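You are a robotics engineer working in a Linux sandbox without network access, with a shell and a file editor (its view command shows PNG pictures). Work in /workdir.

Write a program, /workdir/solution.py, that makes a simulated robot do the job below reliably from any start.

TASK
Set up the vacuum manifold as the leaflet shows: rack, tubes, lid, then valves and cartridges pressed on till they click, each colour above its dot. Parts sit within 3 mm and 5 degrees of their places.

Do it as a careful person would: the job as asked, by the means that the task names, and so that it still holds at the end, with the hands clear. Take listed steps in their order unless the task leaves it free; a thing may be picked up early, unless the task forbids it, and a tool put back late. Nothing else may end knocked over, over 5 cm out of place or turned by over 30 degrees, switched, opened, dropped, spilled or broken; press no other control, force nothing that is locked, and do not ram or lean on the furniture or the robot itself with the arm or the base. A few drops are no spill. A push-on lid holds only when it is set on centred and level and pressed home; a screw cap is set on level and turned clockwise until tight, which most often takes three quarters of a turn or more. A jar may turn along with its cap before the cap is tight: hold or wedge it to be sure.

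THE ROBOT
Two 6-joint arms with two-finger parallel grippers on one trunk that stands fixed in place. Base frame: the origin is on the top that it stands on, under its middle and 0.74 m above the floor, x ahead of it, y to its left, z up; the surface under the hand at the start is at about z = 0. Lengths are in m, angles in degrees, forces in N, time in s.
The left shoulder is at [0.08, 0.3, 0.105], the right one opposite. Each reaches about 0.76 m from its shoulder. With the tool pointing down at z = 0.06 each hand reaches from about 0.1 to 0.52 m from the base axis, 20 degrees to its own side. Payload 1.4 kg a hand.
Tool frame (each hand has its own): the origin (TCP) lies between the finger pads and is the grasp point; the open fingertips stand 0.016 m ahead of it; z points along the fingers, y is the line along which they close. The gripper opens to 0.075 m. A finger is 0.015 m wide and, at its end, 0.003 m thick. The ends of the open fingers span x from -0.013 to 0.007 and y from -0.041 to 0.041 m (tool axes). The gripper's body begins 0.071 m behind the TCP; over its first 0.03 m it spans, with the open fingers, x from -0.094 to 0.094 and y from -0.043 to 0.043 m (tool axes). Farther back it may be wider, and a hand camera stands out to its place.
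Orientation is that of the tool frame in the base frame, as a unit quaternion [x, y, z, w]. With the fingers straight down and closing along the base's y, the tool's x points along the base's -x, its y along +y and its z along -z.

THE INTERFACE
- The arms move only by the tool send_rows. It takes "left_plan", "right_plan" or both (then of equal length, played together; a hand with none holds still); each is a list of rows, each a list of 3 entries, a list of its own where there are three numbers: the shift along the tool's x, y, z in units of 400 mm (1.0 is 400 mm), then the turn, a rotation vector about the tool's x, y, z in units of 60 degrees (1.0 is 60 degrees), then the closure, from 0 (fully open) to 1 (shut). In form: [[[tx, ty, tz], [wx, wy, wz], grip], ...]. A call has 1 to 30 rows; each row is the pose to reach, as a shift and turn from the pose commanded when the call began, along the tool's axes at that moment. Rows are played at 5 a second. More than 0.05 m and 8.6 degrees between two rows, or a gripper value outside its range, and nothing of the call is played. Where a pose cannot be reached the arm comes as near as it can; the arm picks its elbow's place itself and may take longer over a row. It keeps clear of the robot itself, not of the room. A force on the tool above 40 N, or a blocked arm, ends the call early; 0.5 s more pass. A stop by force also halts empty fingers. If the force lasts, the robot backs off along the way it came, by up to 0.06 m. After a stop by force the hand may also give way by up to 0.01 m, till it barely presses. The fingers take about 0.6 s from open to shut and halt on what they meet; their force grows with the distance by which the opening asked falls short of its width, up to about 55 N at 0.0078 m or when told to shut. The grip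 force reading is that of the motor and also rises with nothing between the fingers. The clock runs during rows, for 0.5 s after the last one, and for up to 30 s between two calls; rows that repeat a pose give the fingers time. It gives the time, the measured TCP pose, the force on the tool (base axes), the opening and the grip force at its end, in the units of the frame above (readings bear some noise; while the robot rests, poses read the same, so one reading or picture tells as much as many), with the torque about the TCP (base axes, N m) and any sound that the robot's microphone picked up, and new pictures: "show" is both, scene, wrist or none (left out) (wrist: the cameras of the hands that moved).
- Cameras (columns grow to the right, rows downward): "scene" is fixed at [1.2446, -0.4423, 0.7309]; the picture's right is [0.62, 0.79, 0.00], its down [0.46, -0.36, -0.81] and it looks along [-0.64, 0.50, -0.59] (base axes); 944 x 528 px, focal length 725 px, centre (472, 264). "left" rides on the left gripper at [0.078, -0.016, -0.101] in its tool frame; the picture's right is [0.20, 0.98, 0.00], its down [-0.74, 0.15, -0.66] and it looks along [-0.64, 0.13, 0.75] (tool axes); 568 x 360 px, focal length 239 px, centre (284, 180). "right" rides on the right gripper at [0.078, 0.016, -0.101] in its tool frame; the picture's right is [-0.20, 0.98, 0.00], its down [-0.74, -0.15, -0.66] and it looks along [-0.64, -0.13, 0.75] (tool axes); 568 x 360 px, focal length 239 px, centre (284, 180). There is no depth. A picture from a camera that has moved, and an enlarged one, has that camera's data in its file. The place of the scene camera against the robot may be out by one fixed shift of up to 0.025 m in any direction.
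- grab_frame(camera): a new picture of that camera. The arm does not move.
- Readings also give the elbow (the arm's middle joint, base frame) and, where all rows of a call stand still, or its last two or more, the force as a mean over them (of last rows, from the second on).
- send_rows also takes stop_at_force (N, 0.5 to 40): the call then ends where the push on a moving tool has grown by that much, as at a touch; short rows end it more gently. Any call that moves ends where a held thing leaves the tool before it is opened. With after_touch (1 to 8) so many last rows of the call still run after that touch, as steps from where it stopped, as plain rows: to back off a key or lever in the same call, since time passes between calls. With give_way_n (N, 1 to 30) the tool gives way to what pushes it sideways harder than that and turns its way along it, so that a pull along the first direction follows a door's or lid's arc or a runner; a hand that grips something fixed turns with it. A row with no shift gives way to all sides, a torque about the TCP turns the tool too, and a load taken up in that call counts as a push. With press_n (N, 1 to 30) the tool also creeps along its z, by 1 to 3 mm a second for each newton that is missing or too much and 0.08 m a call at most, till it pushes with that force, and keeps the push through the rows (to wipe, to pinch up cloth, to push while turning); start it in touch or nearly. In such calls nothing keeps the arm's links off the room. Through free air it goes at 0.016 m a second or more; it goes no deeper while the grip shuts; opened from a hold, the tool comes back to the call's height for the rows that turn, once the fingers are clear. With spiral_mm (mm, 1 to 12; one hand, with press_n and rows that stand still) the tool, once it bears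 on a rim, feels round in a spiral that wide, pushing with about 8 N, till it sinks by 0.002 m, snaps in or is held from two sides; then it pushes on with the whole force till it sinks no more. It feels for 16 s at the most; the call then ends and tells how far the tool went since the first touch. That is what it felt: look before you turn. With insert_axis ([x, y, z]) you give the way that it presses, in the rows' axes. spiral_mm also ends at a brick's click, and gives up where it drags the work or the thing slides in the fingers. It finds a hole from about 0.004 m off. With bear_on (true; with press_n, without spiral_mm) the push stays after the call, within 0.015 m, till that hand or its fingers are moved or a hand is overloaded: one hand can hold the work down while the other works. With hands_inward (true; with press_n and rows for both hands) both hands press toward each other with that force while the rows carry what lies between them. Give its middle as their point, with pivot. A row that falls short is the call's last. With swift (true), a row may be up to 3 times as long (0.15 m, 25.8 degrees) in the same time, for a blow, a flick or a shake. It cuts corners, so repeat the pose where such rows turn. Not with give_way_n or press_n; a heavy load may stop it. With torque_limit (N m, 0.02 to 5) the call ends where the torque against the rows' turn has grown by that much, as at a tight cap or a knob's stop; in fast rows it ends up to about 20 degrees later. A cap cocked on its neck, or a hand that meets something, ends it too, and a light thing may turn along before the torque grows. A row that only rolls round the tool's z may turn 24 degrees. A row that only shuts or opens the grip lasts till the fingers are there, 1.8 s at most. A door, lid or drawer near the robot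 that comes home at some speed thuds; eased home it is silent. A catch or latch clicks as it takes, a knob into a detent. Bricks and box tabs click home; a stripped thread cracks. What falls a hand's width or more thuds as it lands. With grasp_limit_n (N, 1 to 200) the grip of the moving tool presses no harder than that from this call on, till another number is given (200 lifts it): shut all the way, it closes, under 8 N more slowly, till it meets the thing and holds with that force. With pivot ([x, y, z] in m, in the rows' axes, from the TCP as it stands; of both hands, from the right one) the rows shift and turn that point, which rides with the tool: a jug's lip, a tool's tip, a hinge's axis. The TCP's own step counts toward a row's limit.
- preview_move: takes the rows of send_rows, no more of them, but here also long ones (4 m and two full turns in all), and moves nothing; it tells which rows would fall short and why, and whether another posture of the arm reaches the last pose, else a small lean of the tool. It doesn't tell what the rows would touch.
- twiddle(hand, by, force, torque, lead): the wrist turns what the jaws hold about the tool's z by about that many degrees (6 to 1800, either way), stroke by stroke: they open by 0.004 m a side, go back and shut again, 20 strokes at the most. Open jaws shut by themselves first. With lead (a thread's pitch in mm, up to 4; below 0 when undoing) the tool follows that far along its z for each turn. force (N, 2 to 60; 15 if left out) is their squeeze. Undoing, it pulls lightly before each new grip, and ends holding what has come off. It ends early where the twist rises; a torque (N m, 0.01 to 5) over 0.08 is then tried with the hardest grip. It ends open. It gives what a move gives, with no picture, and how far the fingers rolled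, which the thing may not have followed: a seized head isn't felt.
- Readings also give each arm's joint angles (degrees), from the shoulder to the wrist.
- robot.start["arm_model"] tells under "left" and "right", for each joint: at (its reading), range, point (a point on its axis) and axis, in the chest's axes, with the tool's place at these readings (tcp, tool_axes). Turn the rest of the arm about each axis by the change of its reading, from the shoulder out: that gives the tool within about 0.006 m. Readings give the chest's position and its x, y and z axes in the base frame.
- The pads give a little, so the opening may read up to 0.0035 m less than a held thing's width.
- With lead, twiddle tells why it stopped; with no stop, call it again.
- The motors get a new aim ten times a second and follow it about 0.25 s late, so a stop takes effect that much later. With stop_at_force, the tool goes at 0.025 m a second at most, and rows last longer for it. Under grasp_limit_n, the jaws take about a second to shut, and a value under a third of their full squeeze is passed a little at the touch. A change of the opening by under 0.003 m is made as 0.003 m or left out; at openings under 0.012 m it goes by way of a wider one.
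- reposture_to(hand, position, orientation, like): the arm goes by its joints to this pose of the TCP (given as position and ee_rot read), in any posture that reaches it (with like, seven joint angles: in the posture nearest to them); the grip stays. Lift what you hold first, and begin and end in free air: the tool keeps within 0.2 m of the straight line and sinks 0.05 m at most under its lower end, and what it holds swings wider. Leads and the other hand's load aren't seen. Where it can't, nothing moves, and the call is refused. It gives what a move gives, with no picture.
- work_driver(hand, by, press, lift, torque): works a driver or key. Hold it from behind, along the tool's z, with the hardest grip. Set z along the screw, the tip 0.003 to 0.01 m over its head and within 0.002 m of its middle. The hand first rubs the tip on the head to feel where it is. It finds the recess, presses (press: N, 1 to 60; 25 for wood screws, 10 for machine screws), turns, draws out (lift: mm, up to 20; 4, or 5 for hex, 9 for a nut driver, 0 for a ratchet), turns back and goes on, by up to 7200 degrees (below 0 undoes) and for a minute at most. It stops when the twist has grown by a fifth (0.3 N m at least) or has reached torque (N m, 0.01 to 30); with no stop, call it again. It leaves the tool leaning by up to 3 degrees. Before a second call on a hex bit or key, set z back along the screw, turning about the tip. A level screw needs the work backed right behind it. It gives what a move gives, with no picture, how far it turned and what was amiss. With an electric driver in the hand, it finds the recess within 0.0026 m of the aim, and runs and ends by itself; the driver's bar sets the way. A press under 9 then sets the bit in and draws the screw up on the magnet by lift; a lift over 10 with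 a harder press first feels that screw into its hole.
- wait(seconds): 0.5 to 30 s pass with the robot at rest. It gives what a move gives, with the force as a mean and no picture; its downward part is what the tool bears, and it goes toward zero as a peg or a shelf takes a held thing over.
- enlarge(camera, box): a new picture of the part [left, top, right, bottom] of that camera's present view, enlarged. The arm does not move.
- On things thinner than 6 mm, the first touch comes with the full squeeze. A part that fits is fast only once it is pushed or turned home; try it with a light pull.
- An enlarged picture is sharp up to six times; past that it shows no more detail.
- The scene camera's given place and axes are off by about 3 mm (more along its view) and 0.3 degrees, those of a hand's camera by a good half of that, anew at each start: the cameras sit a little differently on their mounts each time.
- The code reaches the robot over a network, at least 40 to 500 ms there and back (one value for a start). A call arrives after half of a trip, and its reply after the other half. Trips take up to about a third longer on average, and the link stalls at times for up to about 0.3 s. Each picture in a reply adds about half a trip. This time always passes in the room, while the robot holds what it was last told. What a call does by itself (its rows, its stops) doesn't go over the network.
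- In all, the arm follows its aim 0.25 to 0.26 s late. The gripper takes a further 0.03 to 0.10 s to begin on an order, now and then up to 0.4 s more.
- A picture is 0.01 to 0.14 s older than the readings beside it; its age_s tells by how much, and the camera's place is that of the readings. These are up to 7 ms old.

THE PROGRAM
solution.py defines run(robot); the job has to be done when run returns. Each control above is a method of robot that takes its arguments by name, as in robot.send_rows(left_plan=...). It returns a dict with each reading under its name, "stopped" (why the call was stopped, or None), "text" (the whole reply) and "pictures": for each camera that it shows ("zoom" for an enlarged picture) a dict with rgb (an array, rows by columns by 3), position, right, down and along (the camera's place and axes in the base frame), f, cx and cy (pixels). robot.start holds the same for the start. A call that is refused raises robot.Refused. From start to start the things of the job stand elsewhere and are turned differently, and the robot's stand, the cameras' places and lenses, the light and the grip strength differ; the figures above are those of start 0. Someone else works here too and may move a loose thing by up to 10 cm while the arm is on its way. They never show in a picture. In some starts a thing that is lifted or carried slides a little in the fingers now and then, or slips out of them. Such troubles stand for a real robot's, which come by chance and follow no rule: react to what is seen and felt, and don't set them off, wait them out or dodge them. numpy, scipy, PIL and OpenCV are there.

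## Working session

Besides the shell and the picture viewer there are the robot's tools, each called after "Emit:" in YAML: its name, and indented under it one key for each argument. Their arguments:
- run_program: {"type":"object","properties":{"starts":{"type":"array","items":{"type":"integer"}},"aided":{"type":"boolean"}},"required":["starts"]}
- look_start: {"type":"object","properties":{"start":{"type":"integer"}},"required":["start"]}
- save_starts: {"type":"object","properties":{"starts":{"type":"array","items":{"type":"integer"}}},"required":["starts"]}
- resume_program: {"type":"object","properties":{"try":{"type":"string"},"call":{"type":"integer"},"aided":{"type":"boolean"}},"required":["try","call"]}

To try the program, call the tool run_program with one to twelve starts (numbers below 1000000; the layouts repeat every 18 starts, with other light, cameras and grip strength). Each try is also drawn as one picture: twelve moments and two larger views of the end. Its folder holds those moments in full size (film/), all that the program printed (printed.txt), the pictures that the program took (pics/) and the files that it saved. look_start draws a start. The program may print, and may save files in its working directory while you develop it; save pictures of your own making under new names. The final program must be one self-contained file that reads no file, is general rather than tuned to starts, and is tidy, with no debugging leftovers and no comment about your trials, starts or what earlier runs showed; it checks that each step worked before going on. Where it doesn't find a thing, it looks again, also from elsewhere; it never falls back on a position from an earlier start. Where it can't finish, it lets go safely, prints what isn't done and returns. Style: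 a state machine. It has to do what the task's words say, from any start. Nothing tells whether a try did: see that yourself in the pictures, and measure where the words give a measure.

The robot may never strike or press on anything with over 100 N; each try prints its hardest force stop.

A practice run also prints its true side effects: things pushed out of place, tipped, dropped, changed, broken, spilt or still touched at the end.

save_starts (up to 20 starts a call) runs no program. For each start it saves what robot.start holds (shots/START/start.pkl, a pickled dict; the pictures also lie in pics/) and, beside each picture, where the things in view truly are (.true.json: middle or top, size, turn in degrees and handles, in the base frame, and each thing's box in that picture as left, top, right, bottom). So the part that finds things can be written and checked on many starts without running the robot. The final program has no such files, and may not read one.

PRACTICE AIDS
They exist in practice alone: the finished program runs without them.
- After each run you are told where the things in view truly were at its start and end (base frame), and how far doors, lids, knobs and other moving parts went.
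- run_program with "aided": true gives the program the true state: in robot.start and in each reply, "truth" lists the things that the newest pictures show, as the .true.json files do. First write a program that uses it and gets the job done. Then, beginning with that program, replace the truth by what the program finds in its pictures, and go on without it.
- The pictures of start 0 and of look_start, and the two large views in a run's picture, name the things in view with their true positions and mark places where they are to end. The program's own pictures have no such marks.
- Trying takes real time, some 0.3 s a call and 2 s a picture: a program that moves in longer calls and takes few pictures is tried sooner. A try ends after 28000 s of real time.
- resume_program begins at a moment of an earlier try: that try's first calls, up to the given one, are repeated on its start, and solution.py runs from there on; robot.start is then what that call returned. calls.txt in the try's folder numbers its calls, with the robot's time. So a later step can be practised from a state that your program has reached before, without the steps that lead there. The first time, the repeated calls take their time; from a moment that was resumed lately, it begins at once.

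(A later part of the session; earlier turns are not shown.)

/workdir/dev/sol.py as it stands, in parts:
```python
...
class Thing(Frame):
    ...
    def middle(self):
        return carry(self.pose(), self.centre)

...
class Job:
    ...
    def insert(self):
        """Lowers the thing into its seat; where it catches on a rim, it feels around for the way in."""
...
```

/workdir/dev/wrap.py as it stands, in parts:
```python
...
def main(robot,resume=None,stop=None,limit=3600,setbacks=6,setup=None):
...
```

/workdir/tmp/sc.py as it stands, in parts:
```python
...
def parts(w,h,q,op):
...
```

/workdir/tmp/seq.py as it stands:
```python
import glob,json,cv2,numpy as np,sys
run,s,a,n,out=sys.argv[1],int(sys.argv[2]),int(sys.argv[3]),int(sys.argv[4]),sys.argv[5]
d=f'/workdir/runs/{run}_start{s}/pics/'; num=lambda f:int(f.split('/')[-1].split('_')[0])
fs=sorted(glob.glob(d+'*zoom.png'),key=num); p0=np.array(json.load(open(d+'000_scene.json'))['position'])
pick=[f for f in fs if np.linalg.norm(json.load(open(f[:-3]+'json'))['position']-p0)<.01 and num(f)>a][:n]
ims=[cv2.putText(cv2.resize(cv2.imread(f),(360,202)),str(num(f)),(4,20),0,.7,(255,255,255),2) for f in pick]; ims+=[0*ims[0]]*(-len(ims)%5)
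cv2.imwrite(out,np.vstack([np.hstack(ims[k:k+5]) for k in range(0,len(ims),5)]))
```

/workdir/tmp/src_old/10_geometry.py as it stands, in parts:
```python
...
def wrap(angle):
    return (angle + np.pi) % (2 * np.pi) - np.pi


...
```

```bash
cd /workdir/tmp && python3 seq.py 030 1053 270 40 m.png; grep reposture ../runs/030_start1064/calls.txt; tail -45 ../runs/030_start1064/calls.txt | tr '\n' ';'; cat ../src/60_plan.py
```

```text
1 2.1 s reposture_to
3 9.1 s reposture_to
312 751.4 s reposture_to
495 1195.3 s reposture_to
456 1102.1 s send_rows;457 1104.2 s send_rows;458 1107.3 s send_rows;459 1108.4 s send_rows;460 1110.1 s send_rows;461 1112.8 s send_rows;462 1113.2 s grab_frame;463 1113.7 s enlarge;464 1114.3 s enlarge;465 1120.8 s send_rows;466 1127.1 s send_rows;467 1133.7 s send_rows;468 1134.1 s grab_frame;469 1134.7 s enlarge;470 1139.1 s send_rows;471 1141.8 s send_rows;472 1143.7 s send_rows;473 1145.2 s send_rows;474 1148.0 s send_rows;475 1154.1 s send_rows;476 1159.4 s send_rows;477 1164.1 s send_rows;478 1168.3 s send_rows;479 1168.7 s grab_frame;480 1169.3 s enlarge;481 1169.9 s enlarge;482 1173.2 s send_rows;483 1175.2 s send_rows;484 1177.1 s send_rows;485 1179.0 s send_rows;486 1180.9 s send_rows;487 1181.3 s grab_frame;488 1181.8 s enlarge;489 1182.4 s enlarge;490 1185.7 s send_rows;491 1187.5 s send_rows;492 1189.7 s send_rows;493 1191.7 s send_rows;494 1194.1 s send_rows;495 1195.3 s reposture_to;496 1196.4 s send_rows;497 1197.8 s send_rows;498 1211.0 s send_rows;499 1215.3 s send_rows;500 1246.8 s send_rows;

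# ---------------------------------------------------------------------------------------------
# Free space and paths
# ---------------------------------------------------------------------------------------------

def probe(solids, spacings_mm, margin_mm=None):
    """Points on solids, each with the distance that it has to keep; by default that grows from the fingertip."""
    points = np.vstack([skin_points([solid], spacing * MM) for solid, spacing in zip(solids, spacings_mm)])
    margins = np.full(len(points), margin_mm * MM) if margin_mm else 0.8 * MM + 0.035 * norm(points - 18 * MM * UP)
    return points.astype(np.float32), margins.astype(np.float32)


FINGER_PROBES = {side: probe(solids, (5, 11, 14)) for side, solids in FINGER_SHAPES.items()}
HAND_PROBES = {hand: probe(solids, (17, 19, 11)) for hand, solids in HAND_SHAPES.items()}
CAMERA_PROBE = probe(CAMERA_SHAPE, (12,), 5)
LINK_PROBES = {k: probe(LINK_SHAPES[k], itertools.repeat(32), 10) for k in (2, 3)}
GRAZE = -2 * MM
ROOMY = 16 * MM


def joint_margin(joints):
    """Distance to the nearest end of a joint's range, or to a stretched elbow; negative out of reach."""
    to_ends = np.minimum(joints - JOINT_LOW, JOINT_HIGH - joints).min(-1)
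    return np.nan_to_num(np.minimum(to_ends, 0.4 * (joints[..., 2] - STRETCHED)), nan=-1.0)


class Room:
    """Distances to a set of shapes: coarse ones from a lattice, and exact ones where it matters.
    With some leeway, the tapering ends of the fingers may brush against the shapes."""

    CELL, FAR = 10 * MM, 50 * MM
    LOW, HIGH = np.array([-0.35, -0.8, -0.05]), np.array([1.1, 0.8, 0.75])

    def __init__(self, world, shapes, leeway=0.0):
        self.world, self.leeway = world, leeway
        self.shapes = shapes + [world.arm_shapes(hand)[0] for hand in SIDES]
        axes = [np.arange(low, high, self.CELL) for low, high in zip(self.LOW, self.HIGH)]
        self.field = np.tile(np.minimum(axes[2], self.FAR).astype(np.float32), (len(axes[0]), len(axes[1]), 1))
        for _, pose, solids in self.shapes:
            for solid in (solid for solid in solids if solid.hard):
                corners = carry(pose, solid.corners)
                ends = zip(corners.min(0) - self.FAR, corners.max(0) + self.FAR)
                window = tuple(slice(*np.searchsorted(axis, end)) for axis, end in zip(axes, ends))
                points = np.stack(grid(*[axis[part] for axis, part in zip(axes, window)]), -1)
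                block = self.field[window]
                np.minimum(block, solid.distance(carry(inverse(pose), points)).reshape(block.shape), out=block)

    def least_gap(self, probes, enough):
        """For each pose of the probes, each given as (poses, points, margins): the least room to spare."""
        least, slack = np.full(len(probes[0][0]), enough), 0.87 * self.CELL
        for poses, points, margins in probes:
            alive = np.flatnonzero(least > 3 * GRAZE)
            for part in np.array_split(alive, len(alive) * len(points) // 200000 + 1):
                placed = carry(poses[part].astype(np.float32), points)
                cells = (placed / self.CELL + np.float32(0.5 - self.LOW / self.CELL)).astype(np.int32)
                cells = np.ravel_multi_index(np.moveaxis(cells, -1, 0), self.field.shape, "clip")
                gaps = self.field.flat[cells] - margins
                bound = least[part] = np.minimum(least[part], gaps.min(1) + slack)
                row, column = np.nonzero((gaps - slack < bound[:, None]) & (bound[:, None] > 3 * GRAZE))
                if len(row):
                    exact = distances(self.shapes, placed[row, column], enough + margins.max())
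                    np.minimum.at(least, part[row], exact - margins[column])
        return least

    def clearance(self, hand, joints, opening, enough, held=None):
        """The room that an arm has to spare at each of some postures; exact up to `enough`."""
        links = self.world.arms[hand].links(joints)
        tool = links[-1] @ self.world.hands[hand].local
        probes = [(tool @ self.world.cameras[hand].local, *CAMERA_PROBE), (tool, *HAND_PROBES[hand])]
        for side, (points, margins) in FINGER_PROBES.items():
            brushing = np.minimum(self.leeway, np.abs(points[:, 1]) / 2)
            probes.append((tool @ shift(y=side * opening / 2), points, margins - brushing))
        probes += [(links[k], *points) for k, points in LINK_PROBES.items()]
        if held:
            probes.append((tool @ held.local, held.skin, 0.03 * norm(carry(held.local, held.skin))))
        gaps, folded = self.least_gap(probes, enough), joints[:, 2] + joints[:, 3] > np.pi
        for poses, points, _ in probes[:2]:
            on_upper_arm = carry(inverse(links[1][folded]) @ poses[folded], thinned(points, 40))
            gaps[folded] = np.minimum(gaps[folded], LINK_SHAPES[1][0].distance(on_upper_arm).min(1) - 8 * MM)
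        return gaps


def travel(first, second):
    """About how far an arm's parts move between postures."""
    return norm((second - first) * (0.5, 0.5, 0.4, 0.25, 0.2, 0.12))


def find_path(world, hand, goal):
    """Postures that lead from the present one to a goal, straight in the joints; None if there are none."""
    held, opening = world.held_by(hand), world.openings[hand]
    room = Room(world, world.obstacles(held) + world.arm_shapes(other(hand)))
    ends = np.array([world.arms[hand].joints(), goal])
    at_ends = room.clearance(hand, ends, opening, ROOMY, held)

    def free(joints):
        needed = (at_ends + 0.1 * travel(ends, joints[:, None])).min(1)
        return room.clearance(hand, joints, opening, ROOMY, held) > np.minimum(needed, ROOMY) - 1.5 * MM

    def passable(first, second):
        return free(np.linspace(first, second, int(travel(first, second) / (8 * MM)) + 2)).all()

    if passable(*ends):
        return [goal]
    tools = world.tool_at(hand, ends)
    back, up = grid((0, 0.05, 0.12), (0.02, 0.06, 0.12, 0.2))
    offsets = up[:, None, None] * UP - back[:, None, None] * unit((tools[:, :3, 3] - SHOULDER[hand]) * (1, 1, 0))
    raised = world.joints_for(hand, shift(*np.moveaxis(offsets, -1, 0)) @ tools).reshape(-1, 6)
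    drawn = ends[0] + RANDOM.integers(3, size=(90, 1)) / 2 * (ends[1] - ends[0])
    detours = RANDOM.normal((0, -20, 0, -5, 0, 0), (15, 15, 20, 25, 20, 20), drawn.shape) * DEG
    vias = np.vstack([raised, drawn + detours * RANDOM.uniform(0.2, 1.3, (90, 1))])
    vias = vias[joint_margin(vias) > 3 * DEG]
    nodes = np.vstack([ends, vias[free(vias)]])
    lengths, checked = travel(nodes[:, None], nodes) + 0.08, set()
    while len(checked) < 400:
        before = dijkstra(lengths, indices=1, return_predecessors=True)[1]
        if before[0] < 0:
            break
        route = [0]
        while route[-1] != 1:
            route.append(before[route[-1]])
        for leg in itertools.pairwise(route):
            if leg not in checked and not passable(*nodes[list(leg)]):
                lengths[leg] = lengths[leg[::-1]] = np.inf
            checked.add(leg)
        if np.isfinite(lengths[route[:-1], route[1:]]).all():
            return list(nodes[route[1:]])
    return None


# ---------------------------------------------------------------------------------------------
# Grasps
# ---------------------------------------------------------------------------------------------

STIFFNESS = np.array([80.0, 80.0, 80.0, 10.0, 10.0, 10.0])
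PUSH_FITS = ("valve", "cartridge")
FULL_PUSH = 26.0
ENTRY = {"rack": 126 * MM, "tube": 120 * MM, "lid": 42 * MM, "valve": 22 * MM, "cartridge": 22 * MM}
LIFT = 52 * MM
STAND_OFF = 45 * MM
REGRASP_COST = 2.0

Grips = collections.namedtuple("Grips", "tools widths costs")
Stance = collections.namedtuple("Stance", "hand pose tool width opening way lift cost stroke")


def risk(clearance):
    return 2 * np.exp(-np.maximum(clearance, 2 * GRAZE) / (1.5 * MM))


def untwisted(thing, pose):
    """The pose with a round part's turn about its own axis, which means nothing, set by a rule."""
    if not thing.colour:
        return pose
    heading, lean = np.arctan2(pose[1, 2], pose[0, 2]), lean_of(pose)
    spin = -heading * np.sign(np.cos(lean)) if np.sin(lean) < 0.5 else 0.0
    return flat(*pose[:3, 3], heading) @ turn(1, lean) @ turn(2, spin)


def spins_of(thing, pose):
    """The turns about its own axis that leave a thing as it is."""
    if not thing.colour:
        return np.array([0.0, np.pi])[:2 if thing.kind == "rack" else 1]
    if np.sin(lean_of(pose)) < 0.5:
        return np.arange(0, 360, 10) * DEG
    return np.add.outer((0, 180), (0, -6, 6, -11, 11, -17, 17, -25, 25)).ravel() * DEG


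def tipped_over(thing):
    return lean_of(thing.pose()) > (150 if thing.colour else 25) * DEG


def grip_spots(thing):
    """Where a thing can be held: frames with z outward and y across it, and for each a width and a cost.
    What has tipped over can also be held by the edge of a plate."""
    spots = {  # heading, place along the heading, height, width, cost
        "rack": [(0, 0, 84, 12, 0), (0, 0, 91, 12, 0), (90, 0, 84, 16, 0.2), (90, 0, 91, 16, 0.2),
                 (0, -78, 57.5, 36, 6)],
        "lid": [(heading, x, 46.5, 28, cost)
                for heading in (0, 180) for x, cost in ((0, 0), (-20, 0.4), (-40, 0.8), (-72, 6))],
        "tube": [(0, 0, 93, 16, 0), (0, 0, 84, 16, 0), (0, 0, 55, 16, 0.5)],
        "valve": [(0, 0, 20, 16, 0), (0, 0, 24, 16, 0.2), (0, 0, 1.2, 4.4, 2)],
        "cartridge": [(0, 0, 26, 15.5, 0), (0, 0, 42, 15.5, 0.1), (0, 0, 56, 15.5, 0.3), (0, 0, 1.2, 4.4, 1)],
    }[thing.kind]
    spots = [(np.eye(4), *spot) for spot in spots]
    plates = {  # level, side, how far out from the middle, thickness
        "rack": [(2, 1, 29, 4), (57.5, 1, 12, 5)], "lid": [(30.8, 1, 41, 12.5), (30.8, -1, 41, 12.5)]}
    for level, side, out, thickness in plates.get(thing.kind, []) if tipped_over(thing) else []:
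        spots += [(shift(z=level * MM) @ turn(0, side * 90 * DEG), heading, x, out, thickness, 1 - x / 50)
                  for heading in (0, 180) for x in (0, -44)]
    frames, heading, along, height, widths, costs = (np.array(column) for column in zip(*spots))
    return frames @ turn(2, heading * DEG) @ shift(along * MM, 0, height * MM), widths * MM, costs


def grips_on(world, hand, thing):
    """Poses of the tool in a thing's frame at which the pads, and nothing else, touch it."""
    slants = (0, 20, 35, 42, 48, 54, 60, 67, 75, 82, 90)
    if thing.colour:
        slants += (105, 120, 135, 160, 180, -20, -40, -60, -90, -120)
    frames, widths, costs = grip_spots(thing)
    spot, slant, depth = grid(np.arange(len(frames)), slants, (5, 11, 13))
    tools = frames[spot] @ turn(1, np.pi - slant * DEG) @ shift(2 * MM, 0, -depth * MM)
    width, cost, aloft = widths[spot], costs[spot], shift(z=1.0)
    shape, placed = [(thing, aloft, thing.solids)], aloft @ tools
    fits = distances(shape, carry(placed @ shift(y=width / 2 + 2 * MM), FINGER_PROBES[1][0])).min(1) > 1.2 * MM
    fits &= distances(shape, carry(placed, HAND_PROBES[hand][0])).min(1) > 6 * MM
    fits &= distances(shape, carry(placed @ world.cameras[hand].local, CAMERA_PROBE[0])).min(1) > 8 * MM
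    return Grips(tools[fits], width[fits], (cost + np.interp(depth, (5, 11, 13), (0, 0.2, 0.6)))[fits])


class Stances:
    """The ways in which a hand can hold a thing at some poses, come and go; each with a cost."""

    def __init__(self, room, hand, poses, spins, grips, lifts, spare, push=0.0, gaps_mm=(9, 5.5, 3)):
        self.room, self.hand, self.poses, self.grips, self.spare = room, hand, poses, grips, spare
        pose, grip, spin = grid(np.arange(len(poses)), np.arange(len(grips.tools)), spins)
        tool = poses[pose] @ turn(2, spin) @ grips.tools[grip]
        joints, lift = room.world.joints_for(hand, tool), np.broadcast_to(lifts, len(poses))[pose]
        margin = np.minimum(joint_margin(joints), joint_margin(room.world.joints_for(hand, shift(z=lift) @ tool)))
        awkwardness = np.exp(-margin / (10 * DEG)) + 2 * tool[:, 2, 1] ** 2 + 0.1 * norm(joints[:, 4:]) ** 2
        cost = grips.costs[grip] / 2 + awkwardness
        if push:
            give = force_torques(joint_twists(hand, joints), tool[:, :3, 3], -push * UP) / STIFFNESS
            margin, cost = np.minimum(margin, joint_margin(joints + give) + spare), cost + 2 * np.abs(give[:, 4])
        self.columns = dict(pose=pose, grip=grip, spin=spin, tool=tool, joints=joints, lift=lift, cost=cost,
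                            width=grips.widths[grip], stroke=np.zeros((len(cost), 3)))
        self.keep((margin > spare) & (tool[:, 2, 2] < 0.1))
        self.keep(self.gap_at(np.zeros(3), self["width"] + 4 * MM, 0.0) > GRAZE)
        self.keep(self.gap_at(self["lift"][:, None] / 2 * UP, self["width"] + 8 * MM, 0.0) > GRAZE)
        self.choose_openings(np.array(gaps_mm) * MM)
        self.choose_ways()

    def __getitem__(self, name):
        return self.columns[name]

    def keep(self, rows):
        self.columns = {name: column[rows] for name, column in self.columns.items()}

    def gap_at(self, offset, opening, enough, rows=slice(None)):
        """The room to spare with the tools shifted; very little where that is out of reach."""
        joints = self.room.world.joints_for(self.hand, shift(*offset.T) @ self["tool"][rows])
        gaps, reached = np.full(len(joints), -1.0), joint_margin(joints) > self.spare / 2
        gaps[reached] = self.room.clearance(self.hand, joints[reached], opening[reached], enough)
        return gaps

    def choose_openings(self, gaps):
        risks = np.array([risk(self.gap_at(4 * MM * UP, self["width"] + 2 * gap, 4 * MM)) + risk(gap) for gap in gaps])
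        self.columns.update(opening=self["width"] + 2 * gaps[risks.argmin(0)], cost=self["cost"] + risks.min(0))

    def choose_ways(self):
        """The open hand comes and goes from above or, where that is tight or a finger is underneath,
        more along its fingers."""
        way, least = np.zeros((len(self["cost"]), 3)), np.full(len(self["cost"]), -1.0)
        for along in (0.0, 0.5, 0.9):
            rows = np.flatnonzero(least < 2.9 * MM)
            share = np.maximum(along, np.abs(self["tool"][rows, 2, 1:2]) > 0.6)
            offset = STAND_OFF * unit((1 - share) * UP - share * self["tool"][rows, :3, 2])
            opening = self["opening"][rows]
            gaps = np.min([self.gap_at(part * offset, opening, 3 * MM, rows) for part in (0.3, 0.65, 1)], 0)
            better = gaps > least[rows]
            way[rows[better]], least[rows[better]] = offset[better], gaps[better]
        self.columns.update(way=way, cost=self["cost"] + risk(least) - risk(3 * MM))
        self.keep(least > GRAZE)

    def add_strokes(self, room, strokes, costs):
        """Before it goes, the hand makes a stroke along each pose's x, through a room that lacks what it pushes.
        The fingers may go on brushing against something, but not run into it."""
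        self.room = room
        self.columns.update(stroke=(strokes[:, None] * self.poses[:, :3, 0])[self["pose"]],
                            cost=self["cost"] + costs[self["pose"]])
        self.keep(np.argsort(self["cost"])[:1500])
        offsets = [part * self["stroke"] for part in np.linspace(0, 1, 12)]
        offsets += [self["stroke"] + part * self["way"] for part in (0.5, 1)]
        gaps = np.array([self.gap_at(offset, self["opening"], 4 * MM) for offset in offsets])
        gaps = gaps.min(0) - np.clip(gaps[0], 2 * GRAZE, 0)
        self["cost"][:] += risk(gaps)
        self.keep(gaps > GRAZE)

    def least_by(self, name, extra=0.0):
        """The least cost for each pose or for each grip."""
        out = np.full(len(self.poses if name == "pose" else self.grips.tools), np.inf)
        np.minimum.at(out, self[name], self["cost"] + extra)
        return out

    def best(self, extra=0.0):
        """The cheapest stance, in a list that is empty if there is none."""
        costs, names = self["cost"] + extra, ("tool", "width", "opening", "way", "lift", "stroke")
        return [Stance(self.hand, self.poses[self["pose"][k]] @ turn(2, self["spin"][k]), cost=costs[k],
                       **{name: self[name][k] for name in names})
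                for k in np.argsort(costs)[:1] if np.isfinite(costs[k])]


def cheapest(stances):
    return min(stances, key=lambda stance: stance.cost, default=None)


class Errand:
    """How to get a thing to its seat.  Where no one grip serves at both ends, the thing is laid down
    on the bench between, and taken anew by either hand."""

    SPARE = 6 * DEG

    def __init__(self, world, thing):
        self.world, self.thing, self.tipped_over = world, thing, tipped_over(thing)
        self.grips = {hand: grips_on(world, hand, thing) for hand in SIDES}
        self.seating = {hand: self.at_seat(hand, self.grips[hand], self.SPARE).least_by("grip") for hand in SIDES}

    def at_seat(self, hand, grips, spare):
        """Stances at the seat.  What goes down into the tank may be let go a little above it, and the fingers
        need room to follow a push fit a little beyond it."""
        thing = self.thing
        holder, seat = seat_on(self.world, thing)
        seat = untwisted(thing, holder.pose() @ seat)
        beyond = 3.3 * spare / self.SPARE * (thing.kind in PUSH_FITS)
        drops = np.array([0, 6, 12, 20, 30, 42] if thing.kind in ("rack", "tube") else [-beyond]) * MM
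        room = Room(self.world, self.world.obstacles(thing) + [(thing, seat, thing.solids)])
        stances = Stances(room, hand, shift(z=drops) @ seat, spins_of(thing, seat), grips, ENTRY[thing.kind] - drops,
                          spare, FULL_PUSH * (thing.kind in PUSH_FITS))
        view_from_below = np.maximum(stances["tool"][:, 2, 2] + 0.5, 0) * (thing.kind in PUSH_FITS)
        stances["cost"][:] += 50 * (drops - drops[0])[stances["pose"]] + 1.2 * view_from_below
        return stances

    def resting_poses(self, room):
        """Free places on the bench.  The lid may also lie across the tank, where a hand can take it from low down.
        What has to be turned over may be let go when it is only partly turned."""
        thing, count = self.thing, 3000
        poses = flat(*RANDOM.uniform((0.1, -0.28), (0.6, 0.36), (count, 2)).T, 0.0,
                     RANDOM.uniform(-np.pi, np.pi, count))
        poses = poses @ turn(1, STEADY_LEANS[thing.kind][1] if thing.colour else 0.0)
        if self.tipped_over:
            leans = {"rack": TIPPED_OVER["rack"], "lid": (-22 * DEG, 22 * DEG)}.get(thing.kind, (27 * DEG,))
            poses[::3] = poses[::3] @ turn(1 if thing.colour else 0, RANDOM.choice(leans, count // 3))
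        poses[:, 2, 3] -= carry(poses, thing.corners)[..., 2].min(1)
        outline = carry(poses, thing.corners)
        standing = room.field[:, :, np.searchsorted(np.arange(room.LOW[2], 1, room.CELL), 0.005):][..., :12] < 6 * MM
        open_bench = ndimage.distance_transform_edt(~standing.any(2), room.CELL)
        spots = carry(poses, thinned(thing.skin, 80))[..., :2]
        free = open_bench[tuple(np.moveaxis(np.rint((spots - room.LOW[:2]) / room.CELL).astype(int), -1, 0))].min(1)
        around, from_edge, most = (45 * MM, 80 * MM, 150) if thing.colour else (22 * MM, 20 * MM, 400)
        poses = poses[(free > around) & (outline[..., 1].min(1) > WORK_AREA[0, 1] + from_edge)][:most]
        if thing.kind == "lid" and self.world.tank.known:
            x, way, yaw = grid((-0.03, 0.0, 0.03), (-1, 1), np.arange(70, 111, 10) * DEG)
            poses = np.concatenate([poses, self.world.tank.pose() @ flat(x, 0.0, TANK_RIM - LID_SEAT, way * yaw)])
        return poses

    def rests(self):
        """Resting poses, the cost from each of them to the seat, and that from each grip by way of them."""
        room = Room(self.world, self.world.obstacles(self.thing))
        poses = self.resting_poses(room)
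        stances = {hand: self.at_rest(room, hand, poses, self.grips[hand], self.SPARE) for hand in SIDES}
        fall_risk = 12 * poses[:, 2, 3] + 5 * np.maximum(WORK_AREA[0, 1] + 0.2 - poses[:, 1, 3], 0)
        onward = self.seating
        for _ in range(3):
            values = np.min([s.least_by("pose", onward[hand][s["grip"]]) for hand, s in stances.items()], 0)
            values += REGRASP_COST + fall_risk
            onward = {hand: np.minimum(self.seating[hand], s.least_by("grip", values[s["pose"]]))
                      for hand, s in stances.items()}
        return poses, values, onward

    def at_rest(self, room, hand, poses, grips, spare):
        spins = (0.0,) if self.thing.kind == "lid" else (0.0, np.pi)
        return Stances(room, hand, poses, spins, grips, LIFT / 2, spare, gaps_mm=(9,))

    def pick_up(self, aversion, leeway):
        """The stance for taking the thing where it is, or None.  `aversion` gives an extra cost for stances;
        with `leeway`, the fingers may brush against what is around, and close a little off centre.
        A lid that lies on its back rocks up as they close on its edge."""
        thing, pose = self.thing, untwisted(self.thing, self.thing.pose())
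        room, lowest = Room(self.world, self.world.obstacles(), leeway), carry(pose, thing.skin)[:, 2].min()
        lift = max(TANK_RIM + 12 * MM - lowest, LIFT / 2) if over_tank(self.world.tank, thing.middle()) else LIFT
        poses = pose @ shift(y=np.array([0, -1.4, 1.4] if leeway else [0]) * MM)
        if thing.kind == "lid" and lean_of(pose) > 160 * DEG:
            side, tilt = grid((-1, 1), np.array([15, 19, 23]) * DEG)
            edges = shift(0, side * 44 * MM, 31 * MM)
            poses = pose @ edges @ turn(0, -side * tilt) @ inverse(edges)
        stances = [Stances(room, hand, poses, spins_of(thing, pose), self.grips[hand], lift, self.SPARE)
                   for hand in SIDES]

        def best(onward):
            return cheapest(stance for s in stances
                            for stance in s.best(onward[s.hand][s["grip"]] + 0.5 * (s["pose"] > 0) + aversion(s)))

        direct = best(self.seating)
        return direct if direct and direct.cost < REGRASP_COST + 1.2 else best(self.rests[2])

    def push_out(self, aversion, leeway):
        """The stance for pushing the thing, with the fingers nearly shut, to where it is easy to take; or None."""
        thing, world, pose = self.thing, self.world, untwisted(self.thing, self.thing.pose())
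        room, around = Room(world, world.obstacles(), leeway), Room(world, world.obstacles(thing))
        skin, strokes = carry(pose, thing.skin), np.arange(0, 0.25, 0.01)
        lines = flat(*thing.middle()[:2], skin[:, 2].min(), yaw_of(world.stand.pose()) + np.arange(0, 360, 15) * DEG)
        ends = lines[:, None] @ shift(strokes) @ inverse(lines)[:, None] @ pose
        gaps = distances(around.shapes, carry(ends, thing.skin) + 3 * MM * UP).min(-1)
        free = np.logical_and.accumulate((gaps > min(gaps[0, 0], 0) + GRAZE) & in_work_area(ends[..., :3, 3]), 1)
        stances = [self.at_rest(around, hand, ends[free], self.grips[hand], self.SPARE) for hand in SIDES]
        costs = np.full(free.shape, np.inf)
        costs[free] = np.min([s.least_by("pose", self.rests[2][s.hand][s["grip"]]) for s in stances], 0)
        costs = np.maximum(costs[:, 2:], costs[:, :-2]) + 8 * strokes[2:] + REGRASP_COST
        seen = carry(inverse(lines), skin)
        rears = np.where(np.abs(seen[..., 1]) < 8 * MM, seen[..., 0], 0).min(1)
        line, back, side, up = grid(np.flatnonzero(np.isfinite(costs).any(1)), (0.011, 0.022),
                                    np.linspace(-0.007, 0.007, 5), (0.004, 0.011))
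        starts = lines[line] @ shift(rears[line] - back, side, up)
        slant, roll = grid(np.array([-20, 0, 25, 45]) * DEG, np.array([0, -11, 11, -25, 25]) * DEG)
        forks = Grips(turn(1, np.pi - slant) @ turn(0, roll) @ shift(2 * MM, 0, -18 * MM), 0 * slant, 0 * slant)
        spins, lengths, found = np.arange(0, 360, 30) * DEG, strokes[2:][costs.argmin(1)][line] + back - 5 * MM, []
        for hand, gap_mm in itertools.product(SIDES, (3, 0.5)[:1 + (leeway > 0)]):
            stances = Stances(room, hand, starts, spins, forks, LIFT, self.SPARE, gaps_mm=(gap_mm,))
            stances.add_strokes(around, lengths, costs.min(1)[line] + 80 * (np.abs(side) + up))
            found += stances.best(aversion(stances))
        return cheapest(found)

    def first_move(self, misses, failures, inspections):
        """The stance for taking the thing or, if that is risky, for pushing it out.  It is unlike the stances that
        missed, varies the more after each failure, and may be the tighter the more often the thing was inspected."""
        def aversion(stances):
            missed = [self.world.joints_for(miss.hand, miss.tool) for miss in misses if miss.hand == stances.hand]
            alike = sum(np.exp(-(travel(joints, stances["joints"]) / 0.15) ** 2) for joints in missed)
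            return 2.5 * np.nan_to_num(alike) + min(0.3 * failures, 1) * RANDOM.random(len(stances["cost"]))

        leeway = min(inspections + 1, 6) // 2 * 1.5 * MM
        stance = self.pick_up(aversion, leeway)
        if not stance or stance.cost + len(misses) > 7:
            push = self.push_out(aversion, leeway)
            stance = push if push and (not stance or push.cost < stance.cost + len(misses)) else stance
        return stance if stance and stance.cost < 9 + 7 * inspections else None

    def put_down(self, hand, seat_open=True):
        """With the thing in a hand: the next stance or None, and whether that is at the seat."""
        thing, world = self.thing, self.world
        grip = Grips(inverse(thing.local)[None], np.array([world.openings[hand] + 1.5 * MM]), np.zeros(1))
        direct = cheapest(self.at_seat(hand, grip, self.SPARE / 2).best()) if seat_open else None
        if direct and direct.cost < REGRASP_COST + 1.2:
            return direct, True
        poses, values, _ = self.rests
        rise, rest = grid(np.array([0, 3, 8]) * MM, np.arange(len(poses)))
        room = Room(world, world.obstacles(thing))
        stances = self.at_rest(room, hand, shift(z=rise) @ poses[rest], grip, self.SPARE / 2)
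        aside = cheapest(stances.best((np.minimum(values, 50)[rest] + 300 * rise)[stances["pose"]]))
        return (direct, True) if direct and (not aside or direct.cost < aside.cost + 1) else (aside, False)
```

View /workdir/tmp/m.png

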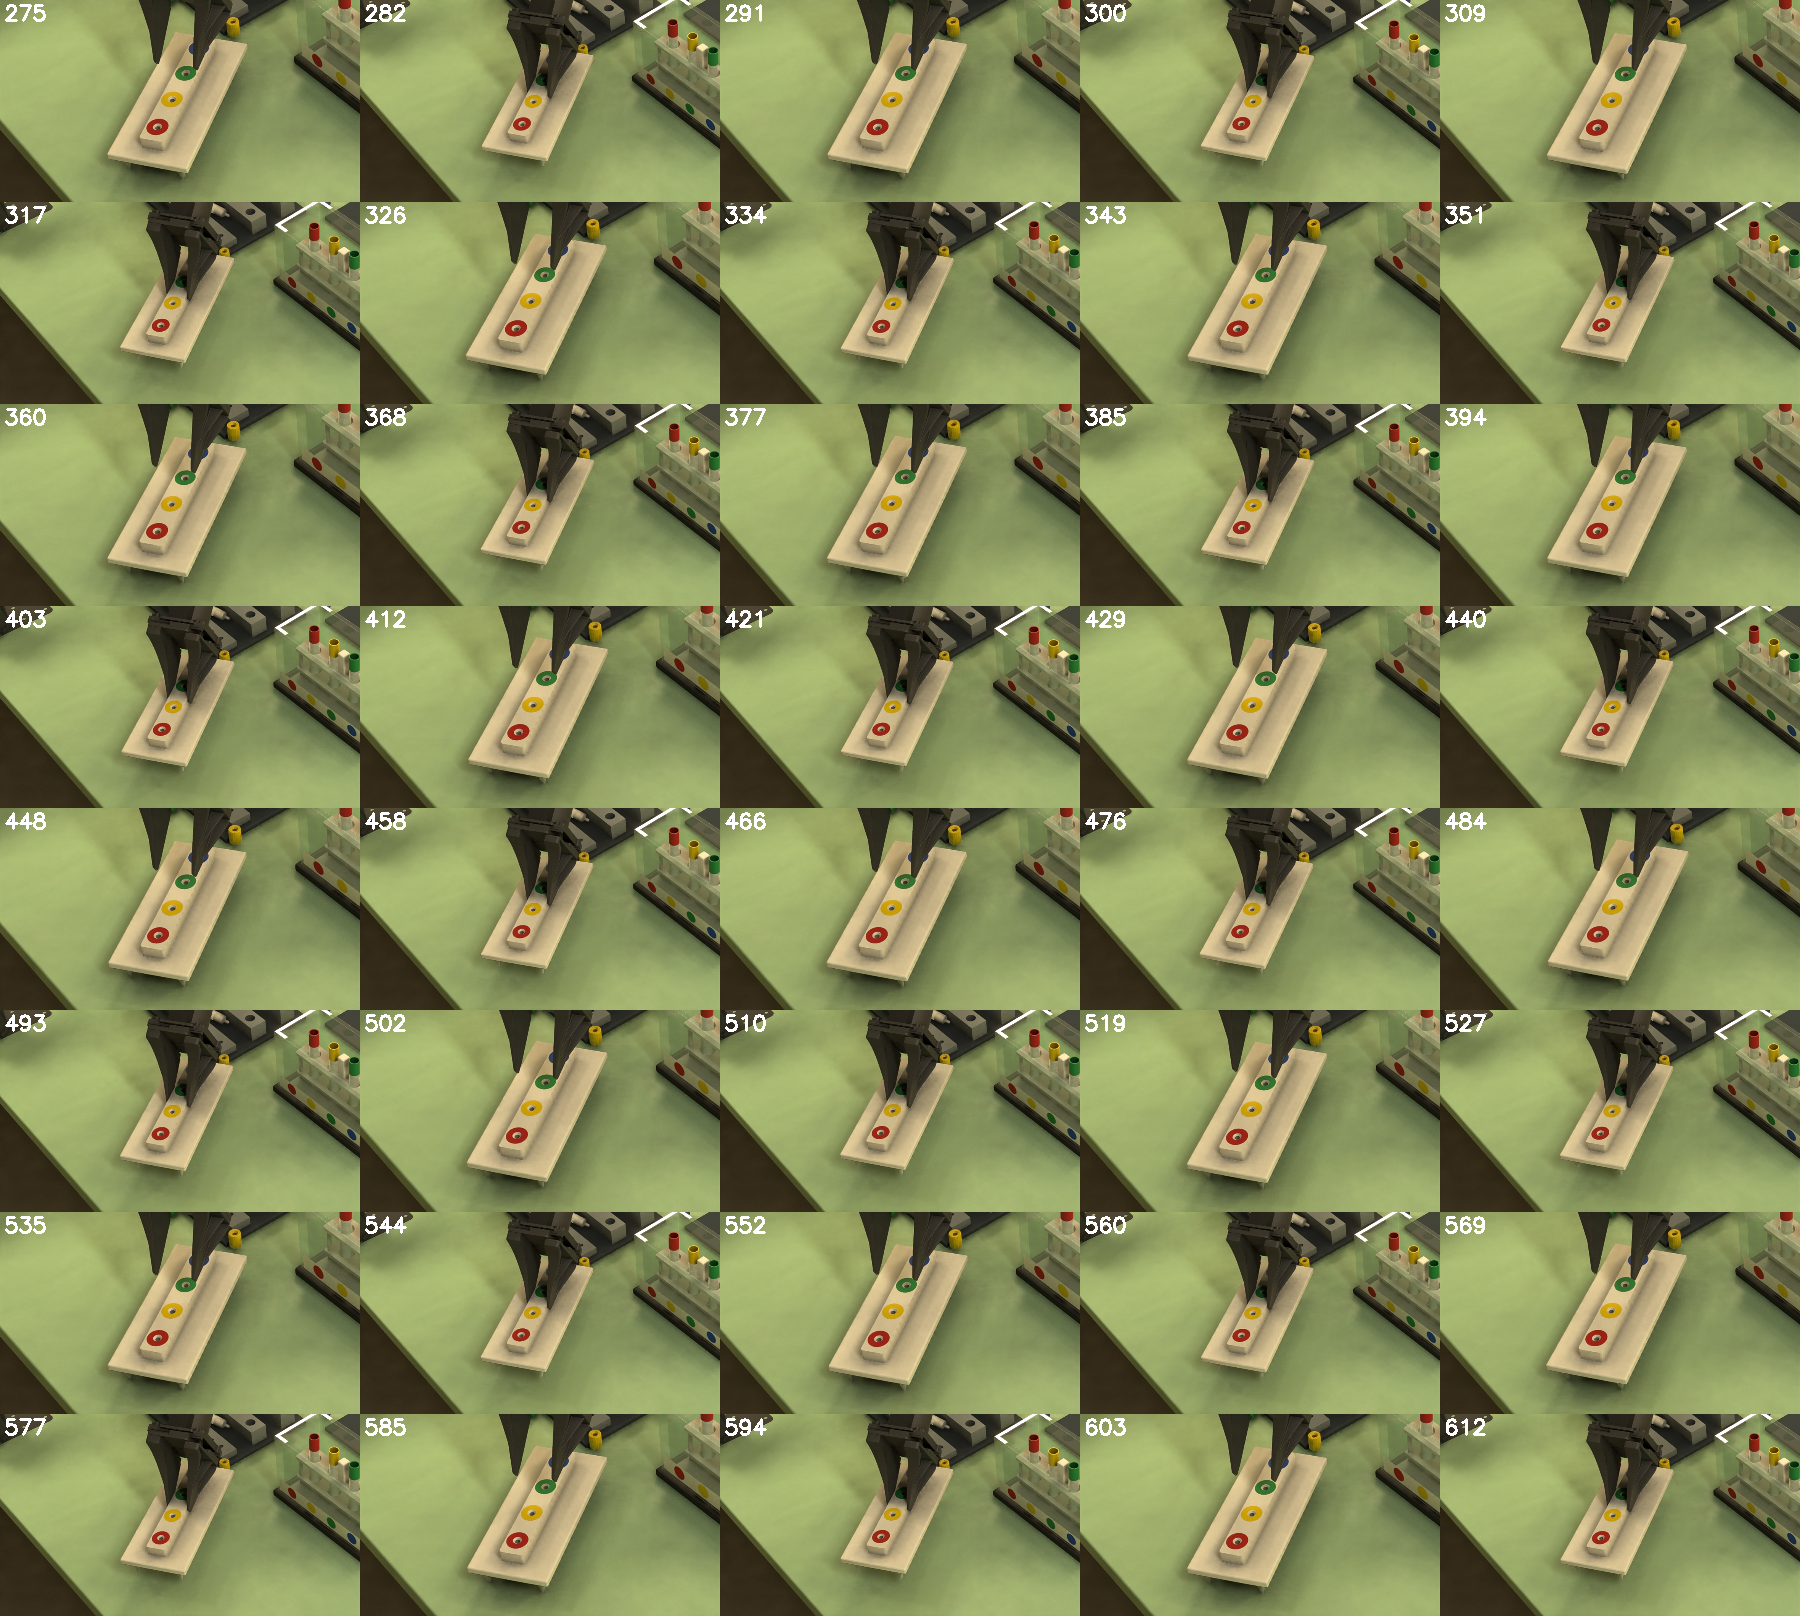

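View /workdir/runs/030_start1064/film.png

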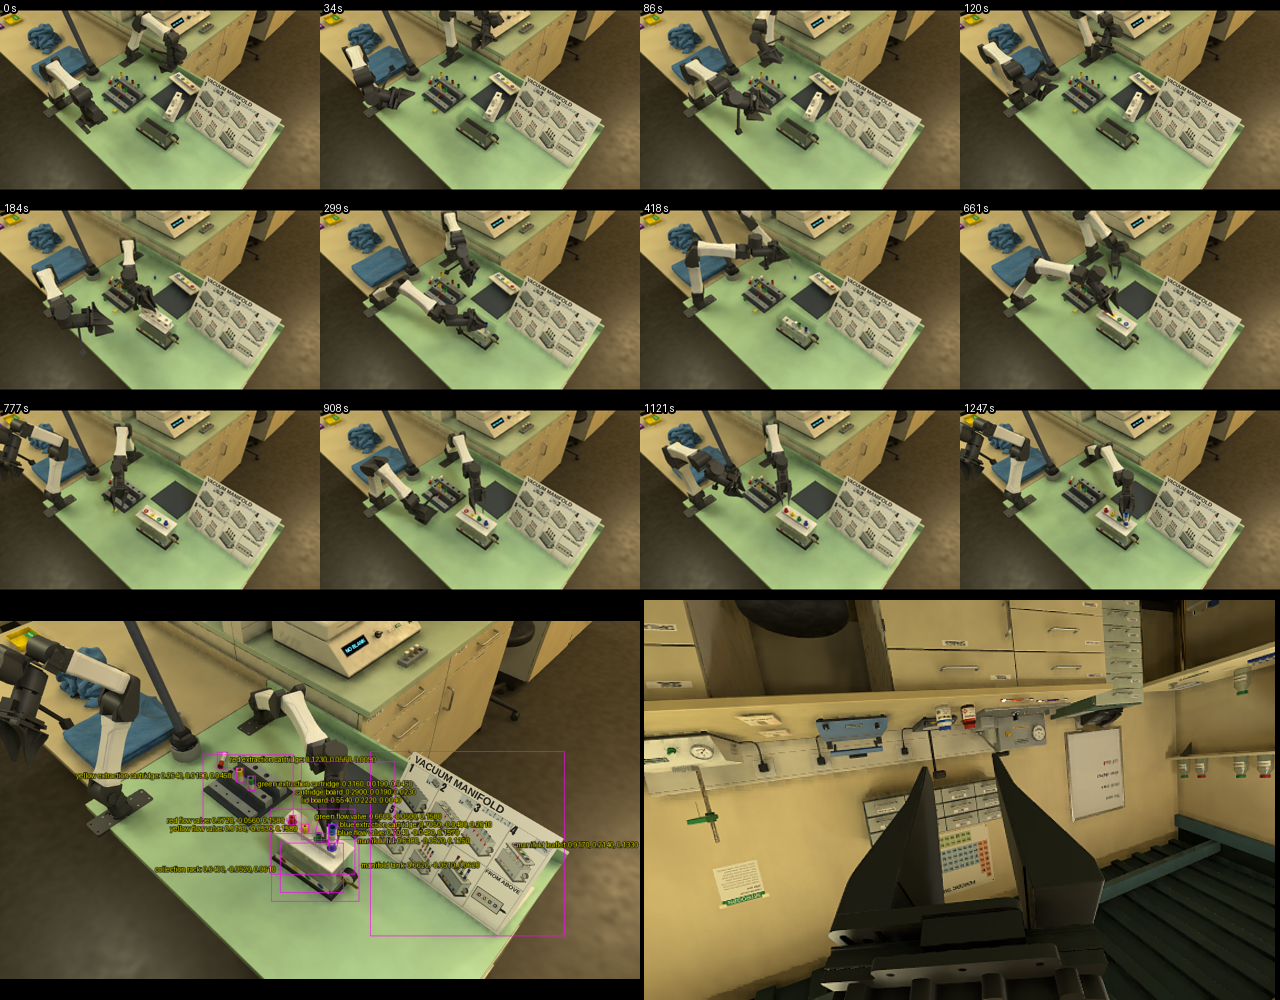

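```bash
cd /workdir && cat dev/wrap.py; cat tmp/tr.sh; sed -n 1,60p tmp/ob.py; grep -n "RANDOM =" -r src; grep -n "def obstacles" -A32 src/40_world.py;  grep -n "def joints_for" -A22 src/40_world.py
```

```text
import os; os.environ['OPENBLAS_NUM_THREADS']='1'
import pickle,time,traceback,sys
from rec import Rec
import sol
from sol import *
cv2.setNumThreads(1)
np.set_printoptions(precision=1,suppress=True,linewidth=200)
class Pk(pickle.Pickler):
    def persistent_id(s,o): return 'robot' if isinstance(o,Rec) else None
    def reducer_override(s,o):
        if isinstance(o,Aspects): return Aspects,([],o.centre,o.reach)
        return NotImplemented
class Un(pickle.Unpickler):
    robot=None
    def persistent_load(s,k): return s.robot
def dump(o,f):
    with open(f,'wb') as g: Pk(g).dump(o)
def load(f,robot=None,fresh=True):
    u=Un(open(f,'rb')); u.robot=robot; o=u.load()
    w=o[0].world if isinstance(o[0],Job) else o[0]
    if isinstance(o[0],Job) and not hasattr(o[0],"misses"): o[0].misses=collections.defaultdict(list)
    if fresh:
        for t in w.everything:
            t.solids=SHAPES[t.kind](t.colour); t.aspects=Aspects([(t,np.eye(4),t.solids)],t.centre,t.reach); t.corners=t.skin[ConvexHull(t.skin).vertices]
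        if w.rack.fitted: w.tank.regroup()
    return o
def show(t):
    P=t.pose(); p=t.parent; return '%s@%s %s l%.1f y%.1f'%(t.name,getattr(p,'name','hand' if t.world.in_hand(t) else 'bench'),t.middle()*1000,lean_of(P)/DEG,(np.arctan2(P[1,2],P[0,2]) if t.colour else yaw_of(P))/DEG)
def tw(M): return twist_of(M)/spread(1,1)
class Stop(BaseException): pass
def main(robot,resume=None,stop=None,limit=3600,setbacks=6,setup=None):
    r=Rec(robot); os.makedirs('snap',exist_ok=True); t0=time.time(); n0=0
    sol.print=lambda *a:(r.say('!!',*a),print(*a))
    if resume: job,name=load(f'/workdir/runs/{resume[0]}/snap/s{resume[1]}.pkl',r)
    else: job=Job(r); name='survey'
    if resume and len(resume)>2: name=resume[2]
    if setup: setup(job)
    w=job.world
    ov=Eyes.view
    def view(s,c,p):
        v=ov(s,c,p); v.src=(c,{k:(cv2.imencode('.png',np.asarray(x),[cv2.IMWRITE_PNG_COMPRESSION,1])[1] if k=='rgb' else x) for k,x in p.items()},PAINT_RGB[1]/np.median(s.bench_colours[c] or [PAINT_RGB[1]],0)); return v
    Eyes.view=view
    ob=sol.observe
    def observe(w,views,sought=(),*a):
        dump((w,[v.src for v in views],list(sought),*a),f'snap/o{r.n}.pkl'); t=time.process_time()
        before={t:(t.known,t.middle(),t.local) for t in w.everything}; hands={h:w.hands[h].pose() for h in SIDES}
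        out=ob(w,views,sought,*a); s=''
        for th,(k,m,l) in before.items():
            if k and not th.known: s+=' LOST '+th.name+';'
            elif th.known and w.in_hand(th): s+=' inhand %s;'%tw(th.local@inverse(l))
            elif th.known and (not k or norm(th.middle()-m)>0.003) and r.n>14: s+=' '+show(th)+';'
        h=job.arm.hand if job.arm else 'left'
        r.say('  look %.1fs'%(time.process_time()-t),h,'hand',(w.hands[h].pose()-hands[h])[:3,3]*1000,s); return out
    sol.observe=observe
    os_=Arm.settle
    def settle(s,*a,**k):
        n=r.n; m=os_(s,*a,**k); r.say('  settle %.1f in %d'%(m,r.n-n)); return m
    Arm.settle=settle
    op=Arm.press
    def press(s,F,*a):
        op(s,F,*a); r.say('  press',F,'height %.1f'%(job.height_over_seat()*1000))
    Arm.press=press
    def wrapstate(nm,f):
        def g(self):
            if not os.path.exists(f'snap/s{r.n}.pkl'): dump((job,nm),f'snap/s{r.n}.pkl')
            th=job.thing; s=''
            if th and nm in('insert','set_on','press','release','back_out'): s='off %s'%tw(inverse(job.seat_pose())@th.pose())
            if th and nm=='grasp':
                G=inverse(job.stance.pose)@job.stance.tool; s='%s %s slant %.0f at %s open %.0f cost %.1f q %s'%(show(th),job.arm.hand,np.arctan2(-G[2,0],-G[2,2])/DEG,G[:3,3]*1000,job.stance.opening*1000,job.stance.cost,(w.joints_for(job.arm.hand,job.stance.tool)/DEG).round())
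            if nm=='push_out': s='%s %s stroke %s cost %.1f'%(show(th),job.arm.hand,job.stance.stroke*1000,job.stance.cost)
            if nm=='carry': s='w %.1f'%(job.arm.opening()*1000)
            r.say(nm.upper(),th.name if th and nm=='reach' else '',s,'(real %.0f cpu %.0f)'%(time.time()-t0,time.process_time()) if nm=='choose' else '')
            if (stop and stop(job,nm)) or time.time()-t0>limit or (nm=='recover' and job.count('dev',t0)>setbacks) or os.path.exists('/workdir/STOP'): raise Stop()
            return f(self)
        return g
    names=list(vars(Job)); 
    for nm in names[names.index('survey'):names.index('leave')+1]: setattr(Job,nm,wrapstate(nm,getattr(Job,nm)))
    try: job.run(getattr(job,name))
    except Stop: r.say('stopped by dev')
    except Exception: r.say(traceback.format_exc()); print('CRASH')
    r.say('END',[t.name for t in w.everything if t.fitted],'real %.0f cpu %.0f'%(time.time()-t0,time.process_time()))
    dump((job,'end'),'snap/end.pkl')
# usage: tr.sh 16_7 A B
d=/workdir/runs/$(printf %03d ${1%_*})_start${1#*_}
awk -F'[][ ]' -v a=$2 -v b=$3 '$2>=a&&$2<=b' $d/trace.txt | grep -vE "${4:-zzz}|\] (CHOOSE|VERIFY|RECOVER|SURVEY|ALIGN)" | sed 's/ [0-9]*s\]/]/; s/  */ /g; s/(the readings.*//; s/; the commanded.*//' | cut -c1-210
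import sys; sys.path.insert(0,'/workdir/dev')
from util import *
import wrap as W
def rundir(run): return sorted(glob.glob(f'/workdir/runs/{run.split("_")[0].zfill(3)}_start{run.split("_")[1]}'))[0]
def get(run,n):
    w,src,sought,*a=W.load(f'{rundir(run)}/snap/o{n}.pkl')
    views=[View(c,dict(p,rgb=cv2.imdecode(p['rgb'],1)),b) for c,p,b in src]
    w.args=a
    return w,views,sought
def model(w,v,width=420):
    k=v.size[0]/width; c,r=np.arange(width)*k,np.arange(int(v.size[1]/k))*k
    h=Hits(w.shapes(v.camera),v.pose[:3,3],v.rays(np.stack(grid(c,r),-1)))
    return np.ascontiguousarray(np.clip(h.colours(),0,255).reshape(len(c),len(r),3).transpose(1,0,2)[...,::-1].astype(np.uint8))
def verbose():
    oc=Finder.candidates
    def cand(self,th,*a):
        c=oc(self,th,*a); print(' cand',th.name,*['%.2f %s %.0f;'%(m,(carry(P,th.centre)*1000).round(),lean_of(P)/DEG) for m,_,P in c[:4]]); return c
    Finder.candidates=cand
if __name__=='__main__':
    ims=[]; flags=[a for a in sys.argv[1:] if a[0]=='-']
    if '-v' in flags: verbose()
    for a in sys.argv[1:]:
        if a[0]=='-': continue
        run,ns=a.split(':')
        for n in ns.split(','):
            w,views,sought=get(run,n); before={t:(t.known,t.middle(),t.local) for t in w.everything}; t0=time.time()
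            if '-p' in flags: w.aim(views)
            else: print('found',[t.name for t in observe(w,views,sought,*w.args)],'sure',{t.name:round(t.sureness) for t in w.everything if t.sureness})
            print(run,n,'%.1fs'%(time.time()-t0),[('LOST '+t.name) if not t.known else W.show(t)+(' %s'%W.tw(t.local@inverse(l)) if w.in_hand(t) else '') for t,(k,m,l) in before.items() if (k or t.known) and (k!=t.known or norm(t.middle()-m)>.003 or w.in_hand(t) or t in sought)])
            if '-q' in flags: continue
            for v in views:
                ims.append(draw(w,v,600/v.size[0]))
                if '-m' in flags: ims.append(model(w,v,600))
    if ims: mont(ims,'/workdir/tmp/m.png',2 if '-m' in flags else 3)
src/10_geometry.py:24:RANDOM = np.random.default_rng(0)
208:    def obstacles(self, without=None):
209-        """The still shapes but for a thing and what sits on it; what is lost from sight counts where it last was."""
210-        others = [thing for thing in self.everything if thing.parent and without not in thing.lineage()]
211-        return [(thing, thing.pose(), thing.solids) for thing in others] + [(None, np.eye(4), FIXTURE_SHAPE)]
212-
213-    def shapes(self, camera=None):
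214-        """All that is in the model, but for the body of a hand's own camera."""
215-        arms = [self.arm_shapes(hand)[:-1 if hand == camera else None] for hand in SIDES]
216-        return self.still_shapes() + arms[0] + arms[1]
217-
218-    def relative_jacobian(self, frame, reference, axes):
219-        """Twist of a frame against another, in the axes of a pose, for each error state."""
220-        return adjoint(inverse(axes)) @ (frame.jacobian() - reference.jacobian())
221-
222-    def doubt(self, frame, reference, axes):
223-        """Covariance of a frame against another, in the axes of a pose."""
224-        jacobian = self.relative_jacobian(frame, reference, axes)
225-        return jacobian @ self.covariance @ jacobian.T
226-
227-    def edge_equations(self, outline, things, reach_mm):
228-        """Normal equations of one view's edges, and for each thing how many edges fit, of how many."""
229-        view, camera = outline.view, self.cameras[outline.view.camera]
230-        view.pose, camera_jacobian = camera.pose(), camera.jacobian()
231-        information, pull, tally = np.zeros_like(self.covariance), np.zeros_like(self.error), {}
232-        owned = {things[index]: outline.shape == index for index in np.unique(outline.shape)}
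233-        for thing, own in owned.items():
234-            outline.points[own] = carry(thing.pose(), outline.local[own])
235-        seen = carry(inverse(view.pose), outline.points)
236-        reach = np.clip(reach_mm * MM * outline.scale, 1.5 + reach_mm / 2, 40)
237-        miss = outline.match(view.pixels(seen), reach)
238-        found, miss = np.isfinite(miss), np.nan_to_num(miss)
239-        slope = np.column_stack([outline.normal, -(outline.normal * seen[:, :2]).sum(1) / seen[:, 2]])
240-        slope = (slope * view.focal / seen[:, 2:]) @ view.pose[:3, :3].T
192:    def joints_for(self, hand, tool):
193-        """True joint angles for true tool pose(s)."""
194-        return solve_joints(hand, inverse(self.arms[hand].displacement()) @ tool @ inverse(self.hands[hand].local))
195-
196-    def arm_shapes(self, hand, joints=None):
197-        arm = self.arms[hand]
198-        tool = self.hands[hand].pose() if joints is None else self.tool_at(hand, joints)
199-        links = arm.links(arm.joints() if joints is None else joints)
200-        shapes = [(hand, pose, solids) for pose, solids in zip(links, LINK_SHAPES)]
201-        shapes += [(hand, tool @ shift(y=side * self.openings[hand] / 2), FINGER_SHAPES[side]) for side in (-1, 1)]
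202-        return shapes + [(hand, tool, HAND_SHAPES[hand]), (hand, tool @ self.cameras[hand].local, CAMERA_SHAPE)]
203-
204-    def still_shapes(self, without=()):
205-        shapes = [(thing, thing.pose(), thing.solids) for thing in self.things() if thing not in without]
206-        return shapes + [(None, np.eye(4), FIXTURE_SHAPE)]
207-
208-    def obstacles(self, without=None):
209-        """The still shapes but for a thing and what sits on it; what is lost from sight counts where it last was."""
210-        others = [thing for thing in self.everything if thing.parent and without not in thing.lineage()]
211-        return [(thing, thing.pose(), thing.solids) for thing in others] + [(None, np.eye(4), FIXTURE_SHAPE)]
212-
213-    def shapes(self, camera=None):
214-        """All that is in the model, but for the body of a hand's own camera."""
```

```bash
cd /workdir && cat > solution.py <<'E'
import sys; sys.path.insert(0,'/workdir/dev')
import wrap
def stop(job,nm):
    w=job.world
    if not w.tank.known: return False
    if w.tank.middle()[0]<0.645: return w.lid.fitted or job.tries["picks",w.lid]>4
    return any(w.parts["cartridge",c].fitted for c in wrap.COLOURS) and nm=='grasp'
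def run(robot): wrap.main(robot,limit=900,setbacks=6,stop=stop)
E
```

```text
(no output)
```

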